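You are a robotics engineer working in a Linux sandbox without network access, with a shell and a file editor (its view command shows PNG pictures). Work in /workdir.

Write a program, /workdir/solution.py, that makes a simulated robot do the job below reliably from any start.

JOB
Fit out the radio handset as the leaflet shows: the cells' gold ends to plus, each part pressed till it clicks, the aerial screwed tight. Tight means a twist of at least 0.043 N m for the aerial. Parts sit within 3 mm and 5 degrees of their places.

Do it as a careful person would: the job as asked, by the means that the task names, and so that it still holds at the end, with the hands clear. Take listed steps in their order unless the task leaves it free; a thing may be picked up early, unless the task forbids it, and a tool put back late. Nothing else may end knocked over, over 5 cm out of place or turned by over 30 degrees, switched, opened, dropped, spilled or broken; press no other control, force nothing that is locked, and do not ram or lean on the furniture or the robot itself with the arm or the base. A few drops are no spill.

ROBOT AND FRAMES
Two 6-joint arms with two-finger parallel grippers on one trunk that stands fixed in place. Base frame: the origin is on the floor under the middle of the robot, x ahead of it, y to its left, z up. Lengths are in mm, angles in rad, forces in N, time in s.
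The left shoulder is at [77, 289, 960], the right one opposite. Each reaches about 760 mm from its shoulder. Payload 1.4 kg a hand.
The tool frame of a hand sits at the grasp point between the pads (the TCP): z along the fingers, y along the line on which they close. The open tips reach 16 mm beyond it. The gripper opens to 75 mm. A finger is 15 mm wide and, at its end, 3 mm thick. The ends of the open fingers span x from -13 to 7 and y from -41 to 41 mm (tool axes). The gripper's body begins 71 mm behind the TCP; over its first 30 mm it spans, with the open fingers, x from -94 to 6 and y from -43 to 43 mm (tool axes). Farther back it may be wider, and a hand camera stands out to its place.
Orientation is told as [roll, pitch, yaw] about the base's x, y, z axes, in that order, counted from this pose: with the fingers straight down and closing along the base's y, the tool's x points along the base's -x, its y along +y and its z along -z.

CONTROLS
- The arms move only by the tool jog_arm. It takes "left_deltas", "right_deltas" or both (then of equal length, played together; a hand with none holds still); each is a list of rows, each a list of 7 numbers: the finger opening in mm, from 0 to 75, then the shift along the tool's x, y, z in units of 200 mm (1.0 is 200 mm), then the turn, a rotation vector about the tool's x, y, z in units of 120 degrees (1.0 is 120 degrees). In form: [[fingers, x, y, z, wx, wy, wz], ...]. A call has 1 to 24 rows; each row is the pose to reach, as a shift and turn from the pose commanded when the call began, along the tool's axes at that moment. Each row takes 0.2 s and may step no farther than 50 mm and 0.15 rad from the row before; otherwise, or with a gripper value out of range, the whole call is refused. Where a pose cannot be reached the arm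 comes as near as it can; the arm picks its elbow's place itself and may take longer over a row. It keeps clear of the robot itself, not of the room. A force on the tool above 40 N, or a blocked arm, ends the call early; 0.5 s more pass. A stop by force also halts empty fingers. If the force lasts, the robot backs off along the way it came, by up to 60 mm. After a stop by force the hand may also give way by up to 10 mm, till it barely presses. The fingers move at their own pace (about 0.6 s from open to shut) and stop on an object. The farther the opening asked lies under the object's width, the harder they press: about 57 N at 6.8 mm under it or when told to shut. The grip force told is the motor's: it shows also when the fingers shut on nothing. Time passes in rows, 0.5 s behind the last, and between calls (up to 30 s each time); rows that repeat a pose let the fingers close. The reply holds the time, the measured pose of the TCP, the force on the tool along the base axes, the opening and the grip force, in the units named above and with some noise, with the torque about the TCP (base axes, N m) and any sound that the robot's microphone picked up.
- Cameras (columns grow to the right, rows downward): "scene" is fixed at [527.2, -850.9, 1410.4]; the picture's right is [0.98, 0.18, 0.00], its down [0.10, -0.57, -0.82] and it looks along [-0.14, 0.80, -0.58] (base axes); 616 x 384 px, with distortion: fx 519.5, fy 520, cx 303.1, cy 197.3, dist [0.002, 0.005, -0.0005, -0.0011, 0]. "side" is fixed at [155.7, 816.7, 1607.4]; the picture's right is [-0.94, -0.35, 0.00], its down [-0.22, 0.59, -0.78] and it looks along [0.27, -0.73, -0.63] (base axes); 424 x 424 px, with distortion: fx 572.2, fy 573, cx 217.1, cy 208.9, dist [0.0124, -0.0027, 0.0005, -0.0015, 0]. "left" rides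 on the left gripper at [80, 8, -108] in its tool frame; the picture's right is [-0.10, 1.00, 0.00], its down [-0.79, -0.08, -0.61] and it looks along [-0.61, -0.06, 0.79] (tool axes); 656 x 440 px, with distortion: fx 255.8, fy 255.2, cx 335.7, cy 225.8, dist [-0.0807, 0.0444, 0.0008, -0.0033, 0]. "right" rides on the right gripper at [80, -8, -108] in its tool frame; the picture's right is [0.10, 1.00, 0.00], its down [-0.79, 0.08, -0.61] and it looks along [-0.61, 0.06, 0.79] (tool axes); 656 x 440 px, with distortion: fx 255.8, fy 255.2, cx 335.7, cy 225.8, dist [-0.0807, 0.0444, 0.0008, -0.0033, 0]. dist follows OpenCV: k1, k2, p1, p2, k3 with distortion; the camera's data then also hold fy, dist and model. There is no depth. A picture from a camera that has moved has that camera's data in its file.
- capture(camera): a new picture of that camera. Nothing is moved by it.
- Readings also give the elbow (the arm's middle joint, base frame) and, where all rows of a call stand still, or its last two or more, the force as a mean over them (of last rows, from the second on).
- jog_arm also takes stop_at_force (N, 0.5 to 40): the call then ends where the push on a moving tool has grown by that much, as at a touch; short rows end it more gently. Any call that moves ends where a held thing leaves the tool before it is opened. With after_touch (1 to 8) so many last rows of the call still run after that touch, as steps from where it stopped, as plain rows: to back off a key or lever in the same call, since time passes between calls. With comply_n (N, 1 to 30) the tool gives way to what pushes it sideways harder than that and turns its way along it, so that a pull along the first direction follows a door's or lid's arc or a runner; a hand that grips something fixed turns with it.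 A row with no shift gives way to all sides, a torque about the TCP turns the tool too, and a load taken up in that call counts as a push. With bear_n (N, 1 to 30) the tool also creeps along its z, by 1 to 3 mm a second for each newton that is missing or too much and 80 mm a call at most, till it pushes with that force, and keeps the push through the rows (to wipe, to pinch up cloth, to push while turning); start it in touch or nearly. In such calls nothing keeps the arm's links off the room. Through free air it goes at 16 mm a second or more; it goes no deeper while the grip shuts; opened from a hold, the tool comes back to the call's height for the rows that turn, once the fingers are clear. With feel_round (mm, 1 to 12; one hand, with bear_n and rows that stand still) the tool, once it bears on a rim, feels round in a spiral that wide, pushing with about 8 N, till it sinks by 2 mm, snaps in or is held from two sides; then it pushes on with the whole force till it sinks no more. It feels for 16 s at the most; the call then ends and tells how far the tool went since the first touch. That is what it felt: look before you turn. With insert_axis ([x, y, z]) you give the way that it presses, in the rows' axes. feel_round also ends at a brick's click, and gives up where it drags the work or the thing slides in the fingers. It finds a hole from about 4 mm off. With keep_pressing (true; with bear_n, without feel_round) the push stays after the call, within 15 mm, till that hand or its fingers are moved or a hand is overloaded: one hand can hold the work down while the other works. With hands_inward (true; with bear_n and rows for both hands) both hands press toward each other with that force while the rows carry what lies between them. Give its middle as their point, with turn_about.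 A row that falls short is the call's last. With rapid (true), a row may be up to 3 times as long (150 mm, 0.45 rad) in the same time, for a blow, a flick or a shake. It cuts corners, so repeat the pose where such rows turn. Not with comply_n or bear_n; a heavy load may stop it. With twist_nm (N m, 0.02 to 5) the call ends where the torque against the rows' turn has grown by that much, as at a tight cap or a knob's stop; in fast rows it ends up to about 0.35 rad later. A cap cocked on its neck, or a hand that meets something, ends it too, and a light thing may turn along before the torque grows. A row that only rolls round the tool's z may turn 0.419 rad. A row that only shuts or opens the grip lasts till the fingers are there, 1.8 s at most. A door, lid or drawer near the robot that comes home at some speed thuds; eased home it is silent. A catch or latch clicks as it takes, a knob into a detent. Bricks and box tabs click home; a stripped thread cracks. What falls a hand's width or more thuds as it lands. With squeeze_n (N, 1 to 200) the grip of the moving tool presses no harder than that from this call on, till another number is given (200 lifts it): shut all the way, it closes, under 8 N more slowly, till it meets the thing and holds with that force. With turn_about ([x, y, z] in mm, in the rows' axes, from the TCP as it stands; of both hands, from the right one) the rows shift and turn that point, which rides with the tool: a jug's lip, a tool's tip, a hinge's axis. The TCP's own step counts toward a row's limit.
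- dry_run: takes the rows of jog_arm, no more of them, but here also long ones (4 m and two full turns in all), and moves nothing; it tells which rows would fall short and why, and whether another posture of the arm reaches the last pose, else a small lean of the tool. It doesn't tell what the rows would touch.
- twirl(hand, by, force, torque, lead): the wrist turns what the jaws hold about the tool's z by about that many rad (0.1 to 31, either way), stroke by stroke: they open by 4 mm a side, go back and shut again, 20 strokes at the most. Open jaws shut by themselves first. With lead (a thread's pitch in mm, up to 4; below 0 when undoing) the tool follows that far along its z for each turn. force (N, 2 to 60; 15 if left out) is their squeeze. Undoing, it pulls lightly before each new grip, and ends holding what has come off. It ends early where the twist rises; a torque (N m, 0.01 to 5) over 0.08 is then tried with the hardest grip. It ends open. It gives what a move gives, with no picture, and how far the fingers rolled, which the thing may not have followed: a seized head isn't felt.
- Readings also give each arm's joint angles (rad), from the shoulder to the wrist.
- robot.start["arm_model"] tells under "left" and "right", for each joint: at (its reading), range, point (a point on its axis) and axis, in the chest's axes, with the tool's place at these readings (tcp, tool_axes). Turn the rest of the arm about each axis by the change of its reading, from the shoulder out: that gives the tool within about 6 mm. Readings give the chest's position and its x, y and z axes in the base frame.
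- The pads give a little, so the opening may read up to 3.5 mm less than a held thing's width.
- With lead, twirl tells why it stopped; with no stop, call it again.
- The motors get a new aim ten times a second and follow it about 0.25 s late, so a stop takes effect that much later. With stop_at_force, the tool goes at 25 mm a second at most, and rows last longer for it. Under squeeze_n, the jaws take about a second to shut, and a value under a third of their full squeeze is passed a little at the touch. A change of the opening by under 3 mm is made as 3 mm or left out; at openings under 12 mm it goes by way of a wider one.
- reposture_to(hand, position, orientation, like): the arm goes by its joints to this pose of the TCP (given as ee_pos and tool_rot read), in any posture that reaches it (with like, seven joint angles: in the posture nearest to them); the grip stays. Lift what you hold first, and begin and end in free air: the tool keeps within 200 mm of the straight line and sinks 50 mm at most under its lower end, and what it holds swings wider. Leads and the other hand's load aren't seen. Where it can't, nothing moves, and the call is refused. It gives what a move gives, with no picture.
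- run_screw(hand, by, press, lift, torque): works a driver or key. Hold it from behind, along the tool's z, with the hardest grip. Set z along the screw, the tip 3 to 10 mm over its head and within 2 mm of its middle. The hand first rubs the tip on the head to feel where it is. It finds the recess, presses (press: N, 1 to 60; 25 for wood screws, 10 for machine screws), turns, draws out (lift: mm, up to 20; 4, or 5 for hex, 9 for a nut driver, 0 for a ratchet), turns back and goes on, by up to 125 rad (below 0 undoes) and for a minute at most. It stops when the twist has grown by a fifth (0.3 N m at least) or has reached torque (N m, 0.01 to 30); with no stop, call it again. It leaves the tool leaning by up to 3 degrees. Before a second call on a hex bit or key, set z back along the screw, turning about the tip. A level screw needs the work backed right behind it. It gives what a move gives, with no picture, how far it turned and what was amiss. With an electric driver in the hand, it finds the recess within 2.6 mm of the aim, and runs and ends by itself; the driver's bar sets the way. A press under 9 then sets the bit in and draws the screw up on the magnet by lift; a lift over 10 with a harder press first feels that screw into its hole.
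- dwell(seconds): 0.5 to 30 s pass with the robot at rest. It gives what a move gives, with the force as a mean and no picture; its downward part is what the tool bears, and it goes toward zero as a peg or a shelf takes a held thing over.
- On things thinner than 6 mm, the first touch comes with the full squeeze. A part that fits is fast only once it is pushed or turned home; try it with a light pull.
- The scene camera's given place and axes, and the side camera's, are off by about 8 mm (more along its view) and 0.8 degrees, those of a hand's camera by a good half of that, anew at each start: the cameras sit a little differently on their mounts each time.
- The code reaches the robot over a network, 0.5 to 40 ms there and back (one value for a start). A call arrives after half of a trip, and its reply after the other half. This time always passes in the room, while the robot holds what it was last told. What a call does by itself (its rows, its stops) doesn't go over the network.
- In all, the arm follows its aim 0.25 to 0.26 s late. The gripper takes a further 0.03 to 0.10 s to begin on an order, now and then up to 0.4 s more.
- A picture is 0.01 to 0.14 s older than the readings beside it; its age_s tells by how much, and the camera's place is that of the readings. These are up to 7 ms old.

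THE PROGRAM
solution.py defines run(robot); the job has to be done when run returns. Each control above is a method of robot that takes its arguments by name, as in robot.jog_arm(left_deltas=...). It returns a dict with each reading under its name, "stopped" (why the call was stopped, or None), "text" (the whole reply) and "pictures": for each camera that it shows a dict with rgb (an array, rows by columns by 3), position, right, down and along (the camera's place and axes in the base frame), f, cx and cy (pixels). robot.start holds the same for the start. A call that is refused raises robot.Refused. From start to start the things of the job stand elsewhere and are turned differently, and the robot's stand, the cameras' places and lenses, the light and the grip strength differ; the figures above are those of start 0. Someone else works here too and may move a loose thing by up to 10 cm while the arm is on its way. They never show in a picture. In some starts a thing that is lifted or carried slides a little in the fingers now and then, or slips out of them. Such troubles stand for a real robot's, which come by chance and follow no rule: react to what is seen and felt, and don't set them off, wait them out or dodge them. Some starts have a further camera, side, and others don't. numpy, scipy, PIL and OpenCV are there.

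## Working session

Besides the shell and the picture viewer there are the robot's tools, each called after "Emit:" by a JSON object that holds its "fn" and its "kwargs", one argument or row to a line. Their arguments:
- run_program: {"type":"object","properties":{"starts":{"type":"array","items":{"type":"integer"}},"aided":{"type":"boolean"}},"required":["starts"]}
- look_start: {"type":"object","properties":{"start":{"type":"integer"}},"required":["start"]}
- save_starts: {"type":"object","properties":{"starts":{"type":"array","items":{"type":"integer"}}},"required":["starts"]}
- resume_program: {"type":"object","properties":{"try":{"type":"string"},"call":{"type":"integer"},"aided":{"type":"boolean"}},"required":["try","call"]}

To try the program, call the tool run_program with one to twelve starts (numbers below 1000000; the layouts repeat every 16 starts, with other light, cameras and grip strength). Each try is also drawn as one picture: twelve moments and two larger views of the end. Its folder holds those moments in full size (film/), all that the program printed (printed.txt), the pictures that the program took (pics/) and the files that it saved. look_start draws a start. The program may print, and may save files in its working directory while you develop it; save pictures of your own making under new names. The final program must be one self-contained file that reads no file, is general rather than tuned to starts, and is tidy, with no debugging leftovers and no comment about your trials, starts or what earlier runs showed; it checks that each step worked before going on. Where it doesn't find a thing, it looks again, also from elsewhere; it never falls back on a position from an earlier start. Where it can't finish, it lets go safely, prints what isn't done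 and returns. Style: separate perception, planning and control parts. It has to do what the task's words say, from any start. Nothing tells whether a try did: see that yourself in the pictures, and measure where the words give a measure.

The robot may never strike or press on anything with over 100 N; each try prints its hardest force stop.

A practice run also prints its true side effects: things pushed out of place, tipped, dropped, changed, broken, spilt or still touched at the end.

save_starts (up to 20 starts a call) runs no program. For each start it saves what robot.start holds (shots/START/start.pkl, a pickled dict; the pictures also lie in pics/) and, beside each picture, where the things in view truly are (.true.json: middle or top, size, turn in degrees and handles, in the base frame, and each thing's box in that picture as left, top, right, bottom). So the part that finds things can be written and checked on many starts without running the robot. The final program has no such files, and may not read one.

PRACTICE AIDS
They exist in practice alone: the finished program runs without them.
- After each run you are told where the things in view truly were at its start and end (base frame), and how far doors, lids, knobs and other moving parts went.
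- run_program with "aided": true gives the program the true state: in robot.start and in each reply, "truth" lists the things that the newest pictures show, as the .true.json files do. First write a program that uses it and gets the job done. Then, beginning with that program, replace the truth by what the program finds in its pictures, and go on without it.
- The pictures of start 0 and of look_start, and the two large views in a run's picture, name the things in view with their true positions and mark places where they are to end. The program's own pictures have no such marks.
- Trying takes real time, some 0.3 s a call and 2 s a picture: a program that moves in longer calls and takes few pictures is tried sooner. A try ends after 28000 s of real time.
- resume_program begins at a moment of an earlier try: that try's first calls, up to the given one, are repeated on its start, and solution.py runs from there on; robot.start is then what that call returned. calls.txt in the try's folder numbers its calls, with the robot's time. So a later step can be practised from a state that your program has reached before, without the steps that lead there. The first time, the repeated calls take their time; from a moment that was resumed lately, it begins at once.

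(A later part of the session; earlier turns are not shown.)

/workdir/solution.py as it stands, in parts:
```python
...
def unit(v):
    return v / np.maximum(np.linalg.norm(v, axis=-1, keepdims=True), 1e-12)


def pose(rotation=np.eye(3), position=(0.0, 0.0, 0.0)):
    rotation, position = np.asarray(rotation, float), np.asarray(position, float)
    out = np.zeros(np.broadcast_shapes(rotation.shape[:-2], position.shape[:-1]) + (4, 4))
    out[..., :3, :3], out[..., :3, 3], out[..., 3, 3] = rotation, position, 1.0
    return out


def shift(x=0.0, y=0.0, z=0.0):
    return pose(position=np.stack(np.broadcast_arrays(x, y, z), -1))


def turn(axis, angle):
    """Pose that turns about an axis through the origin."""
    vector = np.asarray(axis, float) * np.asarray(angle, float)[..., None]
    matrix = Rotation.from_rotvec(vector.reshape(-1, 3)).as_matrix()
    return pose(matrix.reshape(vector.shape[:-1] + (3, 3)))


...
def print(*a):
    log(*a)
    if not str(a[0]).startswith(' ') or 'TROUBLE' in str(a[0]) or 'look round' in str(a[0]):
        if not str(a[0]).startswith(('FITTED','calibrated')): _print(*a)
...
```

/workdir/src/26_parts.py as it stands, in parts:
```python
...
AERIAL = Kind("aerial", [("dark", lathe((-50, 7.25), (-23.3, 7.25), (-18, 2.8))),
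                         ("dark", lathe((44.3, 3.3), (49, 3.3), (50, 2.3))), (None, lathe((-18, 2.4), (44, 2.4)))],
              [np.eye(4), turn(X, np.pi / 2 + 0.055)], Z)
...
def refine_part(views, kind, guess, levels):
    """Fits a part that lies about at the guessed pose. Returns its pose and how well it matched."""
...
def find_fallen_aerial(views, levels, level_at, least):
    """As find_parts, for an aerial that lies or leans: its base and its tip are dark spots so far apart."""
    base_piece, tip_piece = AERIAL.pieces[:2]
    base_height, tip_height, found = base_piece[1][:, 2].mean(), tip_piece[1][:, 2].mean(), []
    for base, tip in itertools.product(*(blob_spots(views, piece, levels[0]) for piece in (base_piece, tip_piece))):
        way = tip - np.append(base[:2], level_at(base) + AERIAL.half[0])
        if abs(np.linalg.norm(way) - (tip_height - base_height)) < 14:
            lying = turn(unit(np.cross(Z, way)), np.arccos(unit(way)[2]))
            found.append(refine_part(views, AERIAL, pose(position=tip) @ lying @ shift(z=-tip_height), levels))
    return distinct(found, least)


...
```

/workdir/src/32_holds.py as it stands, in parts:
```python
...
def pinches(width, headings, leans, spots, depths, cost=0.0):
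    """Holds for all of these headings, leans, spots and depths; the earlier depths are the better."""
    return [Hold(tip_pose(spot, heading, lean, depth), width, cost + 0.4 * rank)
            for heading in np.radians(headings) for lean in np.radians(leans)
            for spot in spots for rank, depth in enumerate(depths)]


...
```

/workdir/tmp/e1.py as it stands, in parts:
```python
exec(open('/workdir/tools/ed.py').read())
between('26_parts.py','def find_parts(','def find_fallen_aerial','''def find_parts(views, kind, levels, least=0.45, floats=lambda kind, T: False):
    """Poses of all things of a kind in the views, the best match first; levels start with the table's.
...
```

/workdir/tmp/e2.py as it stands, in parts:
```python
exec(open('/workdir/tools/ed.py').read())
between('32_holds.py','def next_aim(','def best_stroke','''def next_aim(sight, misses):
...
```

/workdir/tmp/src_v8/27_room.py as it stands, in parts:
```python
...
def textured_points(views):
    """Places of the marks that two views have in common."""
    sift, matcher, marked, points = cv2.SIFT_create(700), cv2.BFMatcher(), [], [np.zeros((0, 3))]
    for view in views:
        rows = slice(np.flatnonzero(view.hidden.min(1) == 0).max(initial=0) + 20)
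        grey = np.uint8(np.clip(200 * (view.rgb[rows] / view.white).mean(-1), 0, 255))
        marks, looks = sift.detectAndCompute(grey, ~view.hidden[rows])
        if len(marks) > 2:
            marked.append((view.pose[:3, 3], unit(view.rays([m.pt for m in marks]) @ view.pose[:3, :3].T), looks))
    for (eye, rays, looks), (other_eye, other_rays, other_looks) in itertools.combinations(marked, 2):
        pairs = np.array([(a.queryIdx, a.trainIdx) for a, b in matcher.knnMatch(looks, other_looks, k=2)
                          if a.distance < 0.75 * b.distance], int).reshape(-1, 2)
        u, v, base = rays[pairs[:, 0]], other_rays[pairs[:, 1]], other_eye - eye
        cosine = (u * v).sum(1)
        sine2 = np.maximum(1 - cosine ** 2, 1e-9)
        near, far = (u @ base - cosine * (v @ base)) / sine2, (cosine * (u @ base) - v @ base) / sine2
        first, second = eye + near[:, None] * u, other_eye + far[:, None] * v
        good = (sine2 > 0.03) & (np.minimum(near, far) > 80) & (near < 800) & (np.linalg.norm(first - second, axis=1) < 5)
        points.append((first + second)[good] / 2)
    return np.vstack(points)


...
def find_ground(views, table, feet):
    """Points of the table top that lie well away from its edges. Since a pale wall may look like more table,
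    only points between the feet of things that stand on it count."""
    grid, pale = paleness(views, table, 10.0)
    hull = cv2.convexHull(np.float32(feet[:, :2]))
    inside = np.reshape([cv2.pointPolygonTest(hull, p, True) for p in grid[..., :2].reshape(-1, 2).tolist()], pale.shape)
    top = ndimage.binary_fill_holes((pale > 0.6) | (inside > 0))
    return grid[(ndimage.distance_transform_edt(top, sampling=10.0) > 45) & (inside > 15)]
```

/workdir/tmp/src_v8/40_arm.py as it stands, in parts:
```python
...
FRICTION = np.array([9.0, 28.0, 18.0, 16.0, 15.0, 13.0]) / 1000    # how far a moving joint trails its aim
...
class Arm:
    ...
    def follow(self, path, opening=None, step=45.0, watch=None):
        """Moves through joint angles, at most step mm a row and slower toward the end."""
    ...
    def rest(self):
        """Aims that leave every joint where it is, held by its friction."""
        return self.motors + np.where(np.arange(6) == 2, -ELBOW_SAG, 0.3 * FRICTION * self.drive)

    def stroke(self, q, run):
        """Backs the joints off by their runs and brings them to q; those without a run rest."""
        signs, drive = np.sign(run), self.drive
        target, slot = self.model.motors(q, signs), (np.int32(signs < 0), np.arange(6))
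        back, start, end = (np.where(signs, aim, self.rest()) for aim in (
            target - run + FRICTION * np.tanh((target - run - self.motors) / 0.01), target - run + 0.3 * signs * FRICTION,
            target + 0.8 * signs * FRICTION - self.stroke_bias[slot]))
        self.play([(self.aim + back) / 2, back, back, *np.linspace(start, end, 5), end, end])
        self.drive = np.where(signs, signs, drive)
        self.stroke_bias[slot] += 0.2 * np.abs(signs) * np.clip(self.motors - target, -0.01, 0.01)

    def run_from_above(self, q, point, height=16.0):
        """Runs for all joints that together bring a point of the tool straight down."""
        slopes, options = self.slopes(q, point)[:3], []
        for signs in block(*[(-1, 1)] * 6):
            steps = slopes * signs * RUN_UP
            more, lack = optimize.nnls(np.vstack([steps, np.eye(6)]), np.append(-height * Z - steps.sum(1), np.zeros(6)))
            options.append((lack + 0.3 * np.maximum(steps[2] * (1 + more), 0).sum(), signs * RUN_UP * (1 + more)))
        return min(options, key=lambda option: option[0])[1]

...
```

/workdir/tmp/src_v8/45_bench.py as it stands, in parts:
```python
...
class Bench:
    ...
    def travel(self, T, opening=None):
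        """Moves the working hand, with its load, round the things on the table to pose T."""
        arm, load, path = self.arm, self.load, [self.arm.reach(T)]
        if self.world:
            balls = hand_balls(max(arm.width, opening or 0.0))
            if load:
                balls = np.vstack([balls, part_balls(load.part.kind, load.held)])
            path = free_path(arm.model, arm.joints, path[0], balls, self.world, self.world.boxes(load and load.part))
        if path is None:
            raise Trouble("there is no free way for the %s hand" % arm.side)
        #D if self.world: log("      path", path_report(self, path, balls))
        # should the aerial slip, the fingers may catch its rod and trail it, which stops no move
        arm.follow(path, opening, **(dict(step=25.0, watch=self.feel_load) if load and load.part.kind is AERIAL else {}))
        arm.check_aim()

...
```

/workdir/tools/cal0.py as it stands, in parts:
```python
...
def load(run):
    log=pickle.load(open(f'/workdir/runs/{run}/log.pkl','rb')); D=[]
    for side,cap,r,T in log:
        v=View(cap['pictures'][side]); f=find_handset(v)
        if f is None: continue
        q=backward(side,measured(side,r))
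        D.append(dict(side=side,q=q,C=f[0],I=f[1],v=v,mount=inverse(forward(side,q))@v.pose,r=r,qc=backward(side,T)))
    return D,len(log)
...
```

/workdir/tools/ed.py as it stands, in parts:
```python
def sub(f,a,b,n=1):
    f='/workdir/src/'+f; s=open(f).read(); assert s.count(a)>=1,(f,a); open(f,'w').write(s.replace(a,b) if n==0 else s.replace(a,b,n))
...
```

```bash
cd /workdir && cat src/32_holds.py
```

```text
# ======================================================================================
# Planning: how to hold a part, and by way of which resting places it gets to its seat
# ======================================================================================

# the tool's pose in the part's frame, the width between the pads, and what speaks against it
Hold = collections.namedtuple("Hold", "tool width cost")
# how a part is to be taken; with a skew the closing fingers first turn it by that angle
Grip = collections.namedtuple("Grip", "cost side hold tool skew")
# where the tool takes a part, and the pose in which that comes to rest there; without one it goes into its seat
Goal = collections.namedtuple("Goal", "cost tool rest")
WIDE_OPEN = 75.0
FINGER_GAP = 6.0
RELAY_COST = 6.0
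HOPELESS = 1e3
AERIAL_GRIP = np.array([0.0, 0.0, -33.0])
TURN_STEP, LONGEST_STROKE, SCREW_OPENING = np.radians(7.5), 13, 28.0


def tip_pose(spot, heading, lean, depth=0.0):
    """Tool pose whose fingertips reach so many mm beyond a spot."""
    return hand_pose(spot, heading, lean) @ pose(position=depth * Z - TIP_MIDDLE)


def pinches(width, headings, leans, spots, depths, cost=0.0):
    """Holds for all of these headings, leans, spots and depths; the earlier depths are the better."""
    return [Hold(tip_pose(spot, heading, lean, depth), width, cost + 0.4 * rank)
            for heading in np.radians(headings) for lean in np.radians(leans)
            for spot in spots for rank, depth in enumerate(depths)]


def aerial_pinches(leans, spare=0.0):
    """Holds on the aerial's base, as deep as they may be if its top is to stay so many mm more off the palm."""
    depths = np.minimum(5.0, 74 - spare - (AERIAL.half[2] - AERIAL_GRIP[2]) * np.cos(np.radians(leans)))
    return [Hold(tip_pose(AERIAL_GRIP, 0.0, lean, depth), 14.5, 0.1 * (5 - depth))
            for lean, depth in zip(np.radians(leans), depths)]


def turns_about(axis, count):
    return turn(axis, np.linspace(0, 2 * np.pi, count, endpoint=False))


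SOME_LEAN, FAR_LEAN = np.arange(-30, 46, 7.5), np.arange(20, 51, 5)
KNOB_HOLDS = (pinches(17.5, [0], np.arange(-150, 151, 7.5), [(0, 0, 6.5)], [7, 3.5])
              + pinches(16, [0], [-136, -128, 128, 136, 144], [(0, 0, -5)], [3], 2.0))
HOLDS = {
    CELL: (pinches(14, [0, 180], SOME_LEAN, [(0, 0, 0)], [4.5, 3, 2])
           + pinches(14, [0, 180], FAR_LEAN, [(-17, 0, 0), (17, 0, 0)], [3], 4.0)
           + pinches(14, [0, 180], [35, 40, 44, 47, 50], [(-21, 0, 0), (21, 0, 0)], [2, 0], 7.0)
           + pinches(50, [90, 270], [0], [(0, 0, 0)], [3, 1.5], 2.0)),
    COVER: (pinches(53.8, [0, 180], SOME_LEAN, [(0, 0, 3)], [7])
            + pinches(64.8, [90, 270], SOME_LEAN, [(0, 0, 3)], [7], 0.4)
            + pinches(53.8, [0, 180], FAR_LEAN, [(-22, 0, 4), (22, 0, 4)], [5], 4.0)
            + pinches(64.8, [90, 270], FAR_LEAN, [(0, -17, 4), (0, 17, 4)], [5], 4.0)
            + pinches(53.8, [0, 180], FAR_LEAN[2:], [(-29, 0, 6), (29, 0, 6)], [4], 7.0)
            + pinches(64.8, [90, 270], FAR_LEAN[2:], [(0, -23, 6), (0, 23, 6)], [4], 7.0)),
    CRYSTAL: (pinches(16, [90], np.arange(-90, 90, 7.5), [(0, 0, 6)], [4, 2, 0])
              + pinches(16, [90], [-50, -45, -41], [(0, 0, 6)], [-2.5], 3.0)
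              + [hold._replace(tool=turn(X, np.pi / 2) @ hold.tool)
                 for hold in pinches(24, [0], SOME_LEAN, [(0, 0, 0)], [2, 0], 1.0)
                 + pinches(24, [0], [40, 45, 49], [(-2, 0, 0)], [-2.5], 4.0)]),
    RED_KNOB: KNOB_HOLDS,
    BLUE_KNOB: KNOB_HOLDS,
    AERIAL: (aerial_pinches(np.r_[-135:-44:7.5, 22.5:136:7.5])
             + pinches(4.8, [0], np.r_[-120:-66:7.5, 67.5:136:7.5], [(0, 0, z) for z in (-8, 6, 20, 34)], [3, 1.5], 6.0)),
}
SCREW_HOLDS = aerial_pinches([28, 34, 40, 46], 2.0)
# the turns of a part that make no difference to it
SYMMETRIES = {
    CELL: turns_about(X, 36),
    COVER: turns_about(Z, 2),
    CRYSTAL: np.concatenate([turns_about(Z, 2), turns_about(Z, 2) @ turn(X, np.pi)]),
    RED_KNOB: turns_about(Z, 36),
    BLUE_KNOB: turns_about(Z, 36),
    AERIAL: turns_about(Z, 36),
}


def pose_costs(model, tools, opening, world, boxes):
    """What speaks against bringing the tool down to each of these poses. Where the hand banks, its lower finger may
    brush the table till it shuts."""
    costs = np.full(tools.shape[:-2], HOPELESS)
    slant, bank = np.pi - tilt_of(tools), np.abs(tools[..., 2, 1])
    usable = (slant < 1.1) & (bank < 0.36)
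    q = model.solve(tools[usable])
    room = np.minimum(model.room(q), model.room(model.solve(shift(z=25) @ tools[usable] @ shift(z=3))) + 0.02)
    centres, radii = arm_balls(model, q[room > 0.06], hand_balls(opening))
    usable[usable], room = room > 0.06, room[room > 0.06]
    radii = radii + np.clip(0.5 * (radii - 2.5), 0, 4)
    gap = np.minimum(clearance(centres, radii, boxes + robot_boxes(model.side), 5.0),
                     3 * (height_over(centres, radii, world.table) + FINGER_GAP * bank[usable]) + 0.5)
    costs[usable] = np.where(gap > 0, 0.1 / (room - 0.03) + 1.5 * slant[usable] ** 2 + 8 * bank[usable]
                             + 1.5 / (np.abs(gap) + 0.5), HOPELESS)
    for T in world.mishaps[model.side]:
        apart = tools[usable] - T
        costs[usable] += 2.5 * ((np.linalg.norm(apart[:, :2, 3], axis=1) < 30)
                                & (np.linalg.norm(apart[:, :3, :3], axis=(1, 2)) < 0.45))
    return costs


def skewed_width(width, skew):
    """How far the fingers have to open for a part that lies askew between them."""
    return width / np.cos(skew) + 20 * np.abs(np.tan(skew))


def squared(held, planned):
    """A part's pose in the tool frame once the pads have centred it and lined it up as in the planned pose."""
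    swing = untwist(held @ inverse(planned))[4]
    return shift(held[0, 3], planned[1, 3], held[2, 3]) @ turn(Y, swing) @ pose(planned[:3, :3])


def resting_places(world, part, count=6):
    """Poses in which a part may be put down for a new grip, on free spots between the other things."""
    kind, spots = part.kind, world.ground
    if part.in_way_of is not None:
        spots = spots[np.linalg.norm(spots - part.in_way_of, axis=1) > 220]
    gap = clearance(spots[:, None] + 8 * Z, np.array([np.linalg.norm(kind.half[:2])]), world.boxes(part),
                    max(50.0, 2 * kind.half[2]))
    spots, gap = spots[gap > 14], gap[gap > 14]
    stretch = np.linalg.norm(spots[:, None, :2] - ARM_BASE[:2] * ((1, 1), (1, -1)), axis=-1)
    to_seat = np.linalg.norm(spots - (world.handset @ part.seat)[:3, 3], axis=1)
    worth = gap - np.maximum(stretch - 480, 0) @ (0.15, 0.15) - np.maximum(stretch.min(1) - 480, 0) - 0.05 * to_seat
    chosen = []
    while len(chosen) < count and len(spots):
        chosen.append(spots[worth.argmax()])
        keep = np.linalg.norm(spots - chosen[-1], axis=1) > 60
        spots, worth = spots[keep], worth[keep]
    if kind is CRYSTAL:
        chosen += [apply(T, other.half * Z) for other, T in world.others(part) if other is COVER]
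    if kind is AERIAL and tilt_of(part.pose) < 0.3:
        rests = kind.rests[:1]
    elif kind.axis is Z:
        rests = [kind.rests[0], *(turns_about(Z, 8) @ kind.rests[-1])]
    else:
        headings = turn(Z, np.radians(np.arange(0, 360 if kind is CELL else 180, 22.5)))
        rests = [T @ rest for T in headings for rest in kind.rests[:2]]
    return np.array([pose(position=spot) @ rest for spot in chosen for rest in rests]).reshape(-1, 4, 4)


class Route:
    """The cheapest series of grips that brings a loose part to its seat, as if the things that are ignored were gone.
    A part that is in another's way goes to a resting place first."""

    def __init__(self, models, world, part, *ignored):
        self.models, self.world, self.part = models, world, part
        self.holds, self.boxes = HOLDS[part.kind], world.boxes(part, *ignored)
        self.hold_cost = np.array([hold.cost for hold in self.holds])
        self.out_of_turn = 0.0 if part.in_way_of is None else HOPELESS

    def costs(self, side, places, holds, play=2 * FINGER_GAP, skew=0.0):
        """For each place and hold: the least cost over the part's symmetries, and the tool's pose for it."""
        if len(places) > 1 and len(places) * len(holds) > 500:
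            halves = [self.costs(side, half, holds, play, skew) for half in np.array_split(places, 2)]
            return tuple(map(np.concatenate, zip(*halves)))
        tools = places[:, None, None] @ SYMMETRIES[self.part.kind] @ np.array([hold.tool for hold in holds])[:, None]
        if skew:
            tools = about(apply(tools, TIP_MIDDLE[None])[..., 0, :], skew) @ tools
        costs, widths = np.full(tools.shape[:3], HOPELESS), skewed_width(np.array([hold.width for hold in holds]), skew)
        for width in set(widths[widths < WIDE_OPEN - FINGER_GAP]):
            costs[:, widths == width] = pose_costs(self.models[side], tools[:, widths == width],
                                                   min(width + play, WIDE_OPEN), self.world, self.boxes)
        return costs.min(-1), np.take_along_axis(tools, costs.argmin(-1)[..., None, None, None], 2)[:, :, 0]

    def seating(self, side, holds):
        """For each hold the cost of bringing the part to its best stop, and the tool's pose there."""
        costs, tools = self.costs(side, self.world.handset @ self.part.stops, holds, 5.0)
        off_centre = np.array([hold.cost > 3 for hold in holds])
        grazing_view = np.maximum(-tools[..., 2, 0] - 0.55, 0)
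        costs = 1.5 * costs + 8 * off_centre + 30 * grazing_view
        return costs.min(0), tools[costs.argmin(0), np.arange(len(holds))]

    def seat_cost(self):
        return {side: self.seating(side, self.holds)[0] for side in self.models}

    def relays(self):
        """Resting places, what it costs to go on from each, and each arm's costs for each hold there."""
        places = resting_places(self.world, self.part)
        costs = {side: self.costs(side, places, self.holds)[0] for side in self.models}
        onward = np.full(len(places), HOPELESS)
        for _ in range(3):
            onward = RELAY_COST + np.min([(costs[side] + self.hold_cost + self.finish(side, costs, onward)).min(1)
                                          for side in costs], 0)
        return places, onward, costs

    def finish(self, side, costs, onward, toll=0.0):
        """For each hold the cost of going on, to a resting place or, with a toll, to the seat."""
        return np.minimum(self.seat_cost[side] + toll, (costs[side] + onward[:, None]).min(0, initial=HOPELESS))

    def grips(self, skew, finish):
        """Each arm's best way to take the part."""
        for side in self.models:
            (costs,), (tools,) = self.costs(side, self.part.pose[None], self.holds, skew=skew)
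            costs = costs + self.hold_cost + finish[side] + 8 * abs(skew)
            best = costs.argmin()
            yield Grip(costs[best], side, self.holds[best], tools[best], skew)

    def grip(self):
        """How best to take the part where it lies; None if there is no way."""
        cost = operator.attrgetter("cost")
        best = min(self.grips(0.0, self.seat_cost), key=cost)
        if best.cost + self.out_of_turn > RELAY_COST + 5:
            _, onward, costs = self.relays
            finish = {side: self.finish(side, costs, onward, self.out_of_turn) for side in self.models}
            best = min((grip for skew in (0.0, -0.3, 0.3, -0.6, 0.6) for grip in self.grips(skew, finish)), key=cost)
        if best.cost >= HOPELESS and self.holds is KNOB_HOLDS and tilt_of(self.part.pose) > 2.5:
            # a knob that stands on its head can only be laid down aslant
            best = min(self.grips(0.0, dict.fromkeys(SIDES, 0.0)), key=cost)
        return best if best.cost < HOPELESS else None

    def relay(self, side, hold):
        """How best to put the part down from this hold; None if there is no way. As a last resort it is let go
        aslant, or a little over the table."""
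        (rests, onward, _), kind = self.relays, self.part.kind
        rests = rests[:, None] @ SYMMETRIES[kind]
        for swing, height in itertools.product((0.0, 0.1, -0.1, 0.3, -0.3, 0.8, -0.8, 1.5, -1.5), (0.0, 4.0, 9.0)):
            aslant = rests @ turn(hold.tool[:3, 1], swing)
            tools = shift(z=kind.foot(rests) - kind.foot(aslant) + height) @ aslant @ hold.tool
            costs = pose_costs(self.models[side], tools, min(hold.width + 8, WIDE_OPEN), self.world, self.boxes)
            costs += np.minimum(onward, 100.0)[:, None] + 400.0 * bool(swing or height)
            if costs.min(initial=HOPELESS) < HOPELESS:
                best = np.unravel_index(costs.argmin(), costs.shape)
                return Goal(costs[best], tools[best], rests[best])
        return None

    def destination(self, side, hold, trusted=True):
        """Where the part in this hold goes now; None if it can go nowhere. A hold that is not trusted is changed
        for another if that can be done."""
        (cost,), (tool,) = self.seating(side, [hold])
        goal = Goal(cost + self.out_of_turn + (0 if trusted else 0.3 * HOPELESS), tool, None)
        if goal.cost > RELAY_COST + 4 and (relay := self.relay(side, hold)) and relay.cost < goal.cost:
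            return relay
        return goal if goal.cost < HOPELESS else None


def hindrance(models, world, part):
    """The loose part but for which a part could be brought to its seat, if there is one."""
    loose = [other for other in world.parts if other is not part and not other.seated and other.pose is not None]
    return next((other for other in loose if np.linalg.norm((other.pose - part.pose)[:2, 3]) < 220
                 and Route(models, world, part, other).grip()), None)


def lookouts(model, world, T, opening):
    """A pose over tool pose T, and then those farther back along the camera's line of sight that are free."""
    over = raised(model, T, 35)
    back = unit((over @ model.mount)[:3, 3] - apply(T, TIP_MIDDLE))
    farther = raised(model, pose(position=np.outer((45, 100), back)) @ over, 0)
    return [over, *farther[pose_costs(model, farther, opening, world, world.boxes()) < HOPELESS]]


def widest_opening(model, grip, world, boxes):
    """The opening for the way down to a grip: as much play round the part as its neighbours allow."""
    width = skewed_width(grip.hold.width, grip.skew)
    openings = np.minimum(width + 2 * FINGER_GAP + np.array([8.0, 4.0, 0.0]), WIDE_OPEN)
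    costs = [pose_costs(model, grip.tool[None], opening, world, boxes)[0] for opening in openings]
    return next(opening for opening, cost in zip(openings, costs) if cost < costs[-1] + 0.3)


def plan_poke(models, world, part, spot, opening):
    """The arm and the tool's pose, in the handset's frame, to press on a spot of a seated part, and the
    fingertips' lowest point; None if there is no way. A cell is straddled, since tips would slide off it."""
    headings = np.arange(0, 360, 180 if opening else 15)
    headings, leans, banks = np.radians(block(headings, np.arange(-22.5, 46, 7.5), (0, -7, 7, -13, 13, -19, 19))).T
    points = np.column_stack([TIP_MIDDLE[0] + 5.5 * np.sign(leans), 0 * leans, TIP + 0 * leans])
    core = pose(position=spot - part.kind.half[2] * Z * bool(opening)) @ turn(Z, headings)
    tools = core @ turn(X, banks) @ inverse(core) @ hand_pose(spot, headings, leans) @ pose(position=-points)
    costs = {side: pose_costs(model, world.handset @ shift(z=2) @ tools, opening, world, world.boxes(part))
             + 2 * np.abs(leans) for side, model in models.items()}
    side = min(costs, key=lambda side: costs[side].min())
    best = costs[side].argmin()
    return (side, tools[best], points[best]) if costs[side][best] < HOPELESS else None


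def next_aim(sight, misses):
    """Where to aim a part, from its seat's middle, after misses that each hold an aim, where the part came down on
    the rim, and how much lower than expected. The flatter the camera's line of sight, the less sure is the seat's
    place along it, and a seat that is lower lies farther along it."""
    spots, along = block(*[np.linspace(-5, 5, 41)] * 2), unit(sight[:2])
    flatness = min(np.linalg.norm(sight[:2]) / abs(sight[2]), 3.0)
    lower = sum(np.clip(depth, -3.5, 3.5) for _, _, depth in misses) / (len(misses) + 0.5)
    beyond = spots @ along - np.clip(0.65 * flatness * lower, -4.0, 4.0)
    odds = (1 + (beyond / (1.3 + 0.8 * flatness)) ** 2 + (spots @ (-along[1], along[0]) / 1.4) ** 2) ** -2
    for _, landing, _ in misses:
        odds *= 1 - 0.82 * np.exp(-(np.linalg.norm(spots - landing, axis=1) / 1.25) ** 4)
    drift = sum(np.clip(landing - aim, -1.5, 1.5) for aim, landing, _ in misses) / (len(misses) + 2)
    return spots[ndimage.gaussian_filter(odds.reshape(41, 41), 3.0).argmax()] - drift


def best_stroke(model, world, part, tool):
    """Of the turns of a tool pose about the aerial's axis, the one from which the hand can turn on clockwise
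    the best: that pose, the angle of the stroke and its worth."""
    tools = about((world.handset @ part.seat)[:3, 3], np.arange(0, 2 * np.pi - 0.01, TURN_STEP)) @ tool
    costs = pose_costs(model, shift(z=1.0) @ tools, SCREW_OPENING, world, world.boxes(part))
    ahead = np.array([np.roll(costs, step) for step in range(LONGEST_STROKE + 1)])
    open_way = np.cumprod(ahead < 8.0, 0)
    steps = open_way.sum(0) - 1
    worth = steps - 2 * (ahead * open_way).sum(0) / np.maximum(steps + 1, 1)
    best = np.where(steps < 0, -costs - HOPELESS, worth).argmax()
    return tools[best], max(steps[best], 0) * TURN_STEP, worth[best]


def plan_stroke(models, world, part):
    """The arm, the tool's first pose in the handset's frame and the angle of the best stroke for screwing
    the aerial in; None if there is none."""
    options = [(side, *best_stroke(models[side], world, part, world.handset @ shift(z=1.0) @ part.seat @ hold.tool))
               for side in models for hold in SCREW_HOLDS]
    options = [option for option in options if option[2] > 0.35]
    if not options:
        return None
    side, tool, angle, _ = max(options, key=operator.itemgetter(3))
    return side, inverse(world.handset) @ tool, angle
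```

```bash
cd /workdir && cat > tmp/e3.py <<'E'
exec(open('/workdir/tools/ed.py').read())
sub('27_room.py','''        good = (sine2 > 0.03) & (np.minimum(near, far) > 80) & (near < 800) & (np.linalg.norm(first - second, axis=1) < 5)
        points.append((first + second)[good] / 2)
''','''        crossing = (sine2 > 0.03) & (np.linalg.norm(first - second, axis=1) < 5)
        points.append((first + second)[crossing & (np.minimum(near, far) > 80) & (near < 800)] / 2)
''')
sub('27_room.py','''    hull = cv2.convexHull(np.float32(feet[:, :2]))
    inside = np.reshape([cv2.pointPolygonTest(hull, p, True) for p in grid[..., :2].reshape(-1, 2).tolist()], pale.shape)
''','''    hull, spots = cv2.convexHull(np.float32(feet[:, :2])), grid[..., :2].reshape(-1, 2).tolist()
    inside = np.reshape([cv2.pointPolygonTest(hull, spot, True) for spot in spots], pale.shape)
''')
sub('32_holds.py','''             + pinches(4.8, [0], np.r_[-120:-66:7.5, 67.5:136:7.5], [(0, 0, z) for z in (-8, 6, 20, 34)], [3, 1.5], 6.0)),
''','''             + pinches(4.8, [0], np.r_[-120:-66:7.5, 67.5:136:7.5], np.outer((-8, 6, 20, 34), Z), [3, 1.5], 6.0)),
''')
sub('40_arm.py','''        back, start, end = (np.where(signs, aim, self.rest()) for aim in (
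            target - run + FRICTION * np.tanh((target - run - self.motors) / 0.01), target - run + 0.3 * signs * FRICTION,
''','''        back, start, end = (np.where(signs, aim, self.rest()) for aim in (
            target - run + FRICTION * np.tanh((target - run - self.motors) / 0.01),
            target - run + 0.3 * signs * FRICTION,
''')
sub('40_arm.py','''            more, lack = optimize.nnls(np.vstack([steps, np.eye(6)]), np.append(-height * Z - steps.sum(1), np.zeros(6)))
''','''            wanted = np.append(-height * Z - steps.sum(1), np.zeros(6))
            more, lack = optimize.nnls(np.vstack([steps, np.eye(6)]), wanted)
''')
sub('45_bench.py','''        arm.follow(path, opening, **(dict(step=25.0, watch=self.feel_load) if load and load.part.kind is AERIAL else {}))
''','''        care = dict(step=25.0, watch=self.feel_load) if load and load.part.kind is AERIAL else {}
        arm.follow(path, opening, **care)
''')
sub('26_parts.py','''            lying = turn(unit(np.cross(Z, way)), np.arccos(unit(way)[2]))
            found.append(refine_part(views, AERIAL, pose(position=tip) @ lying @ shift(z=-tip_height), levels))
''','''            fallen = turn(unit(np.cross(Z, way)), np.arccos(unit(way)[2]))
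            found.append(refine_part(views, AERIAL, pose(position=tip) @ fallen @ shift(z=-tip_height), levels))
''')
E
python3 tmp/e3.py && tools/mk.sh && awk 'length>120{print length": "$0}' solution.py; python3 - <<'E'
import ast,collections,re
s=open('/workdir/solution.py').read(); t=ast.parse(s)
words=collections.Counter(n.id for n in ast.walk(t) if isinstance(n,ast.Name) and isinstance(n.ctx,ast.Load))+collections.Counter(n.attr for n in ast.walk(t) if isinstance(n,ast.Attribute) and isinstance(n.ctx,ast.Load))
for n in ast.walk(t):
    if isinstance(n,(ast.FunctionDef,ast.ClassDef)) and not words[n.name] and not n.name.startswith('__'): print('unused def',n.name)
    if isinstance(n,ast.Attribute) and isinstance(n.ctx,ast.Store) and not words[n.attr]: print('unused attr',n.attr)
for n in t.body:
    if isinstance(n,ast.Assign):
        for m in ast.walk(n.targets[0]):
            if isinstance(m,ast.Name) and not words[m.id]: print('unused const',m.id)
    if isinstance(n,(ast.Import,ast.ImportFrom)):
        for a in n.names:
            if not words[a.asname or a.name]: print('unused import',a.name)
for f in ast.walk(t):
    if isinstance(f,ast.FunctionDef):
        loads={n.id for n in ast.walk(f) if isinstance(n,ast.Name) and isinstance(n.ctx,ast.Load)}
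        st={n.id for n in ast.walk(f) if isinstance(n,ast.Name) and isinstance(n.ctx,ast.Store)}|{a.arg for a in f.args.args}
        if st-loads-{'_','self'}: print(f.name,st-loads-{'_','self'})
E
tools/mk.sh dev
```

```text
2479 solution.py
2605 solution.py
```

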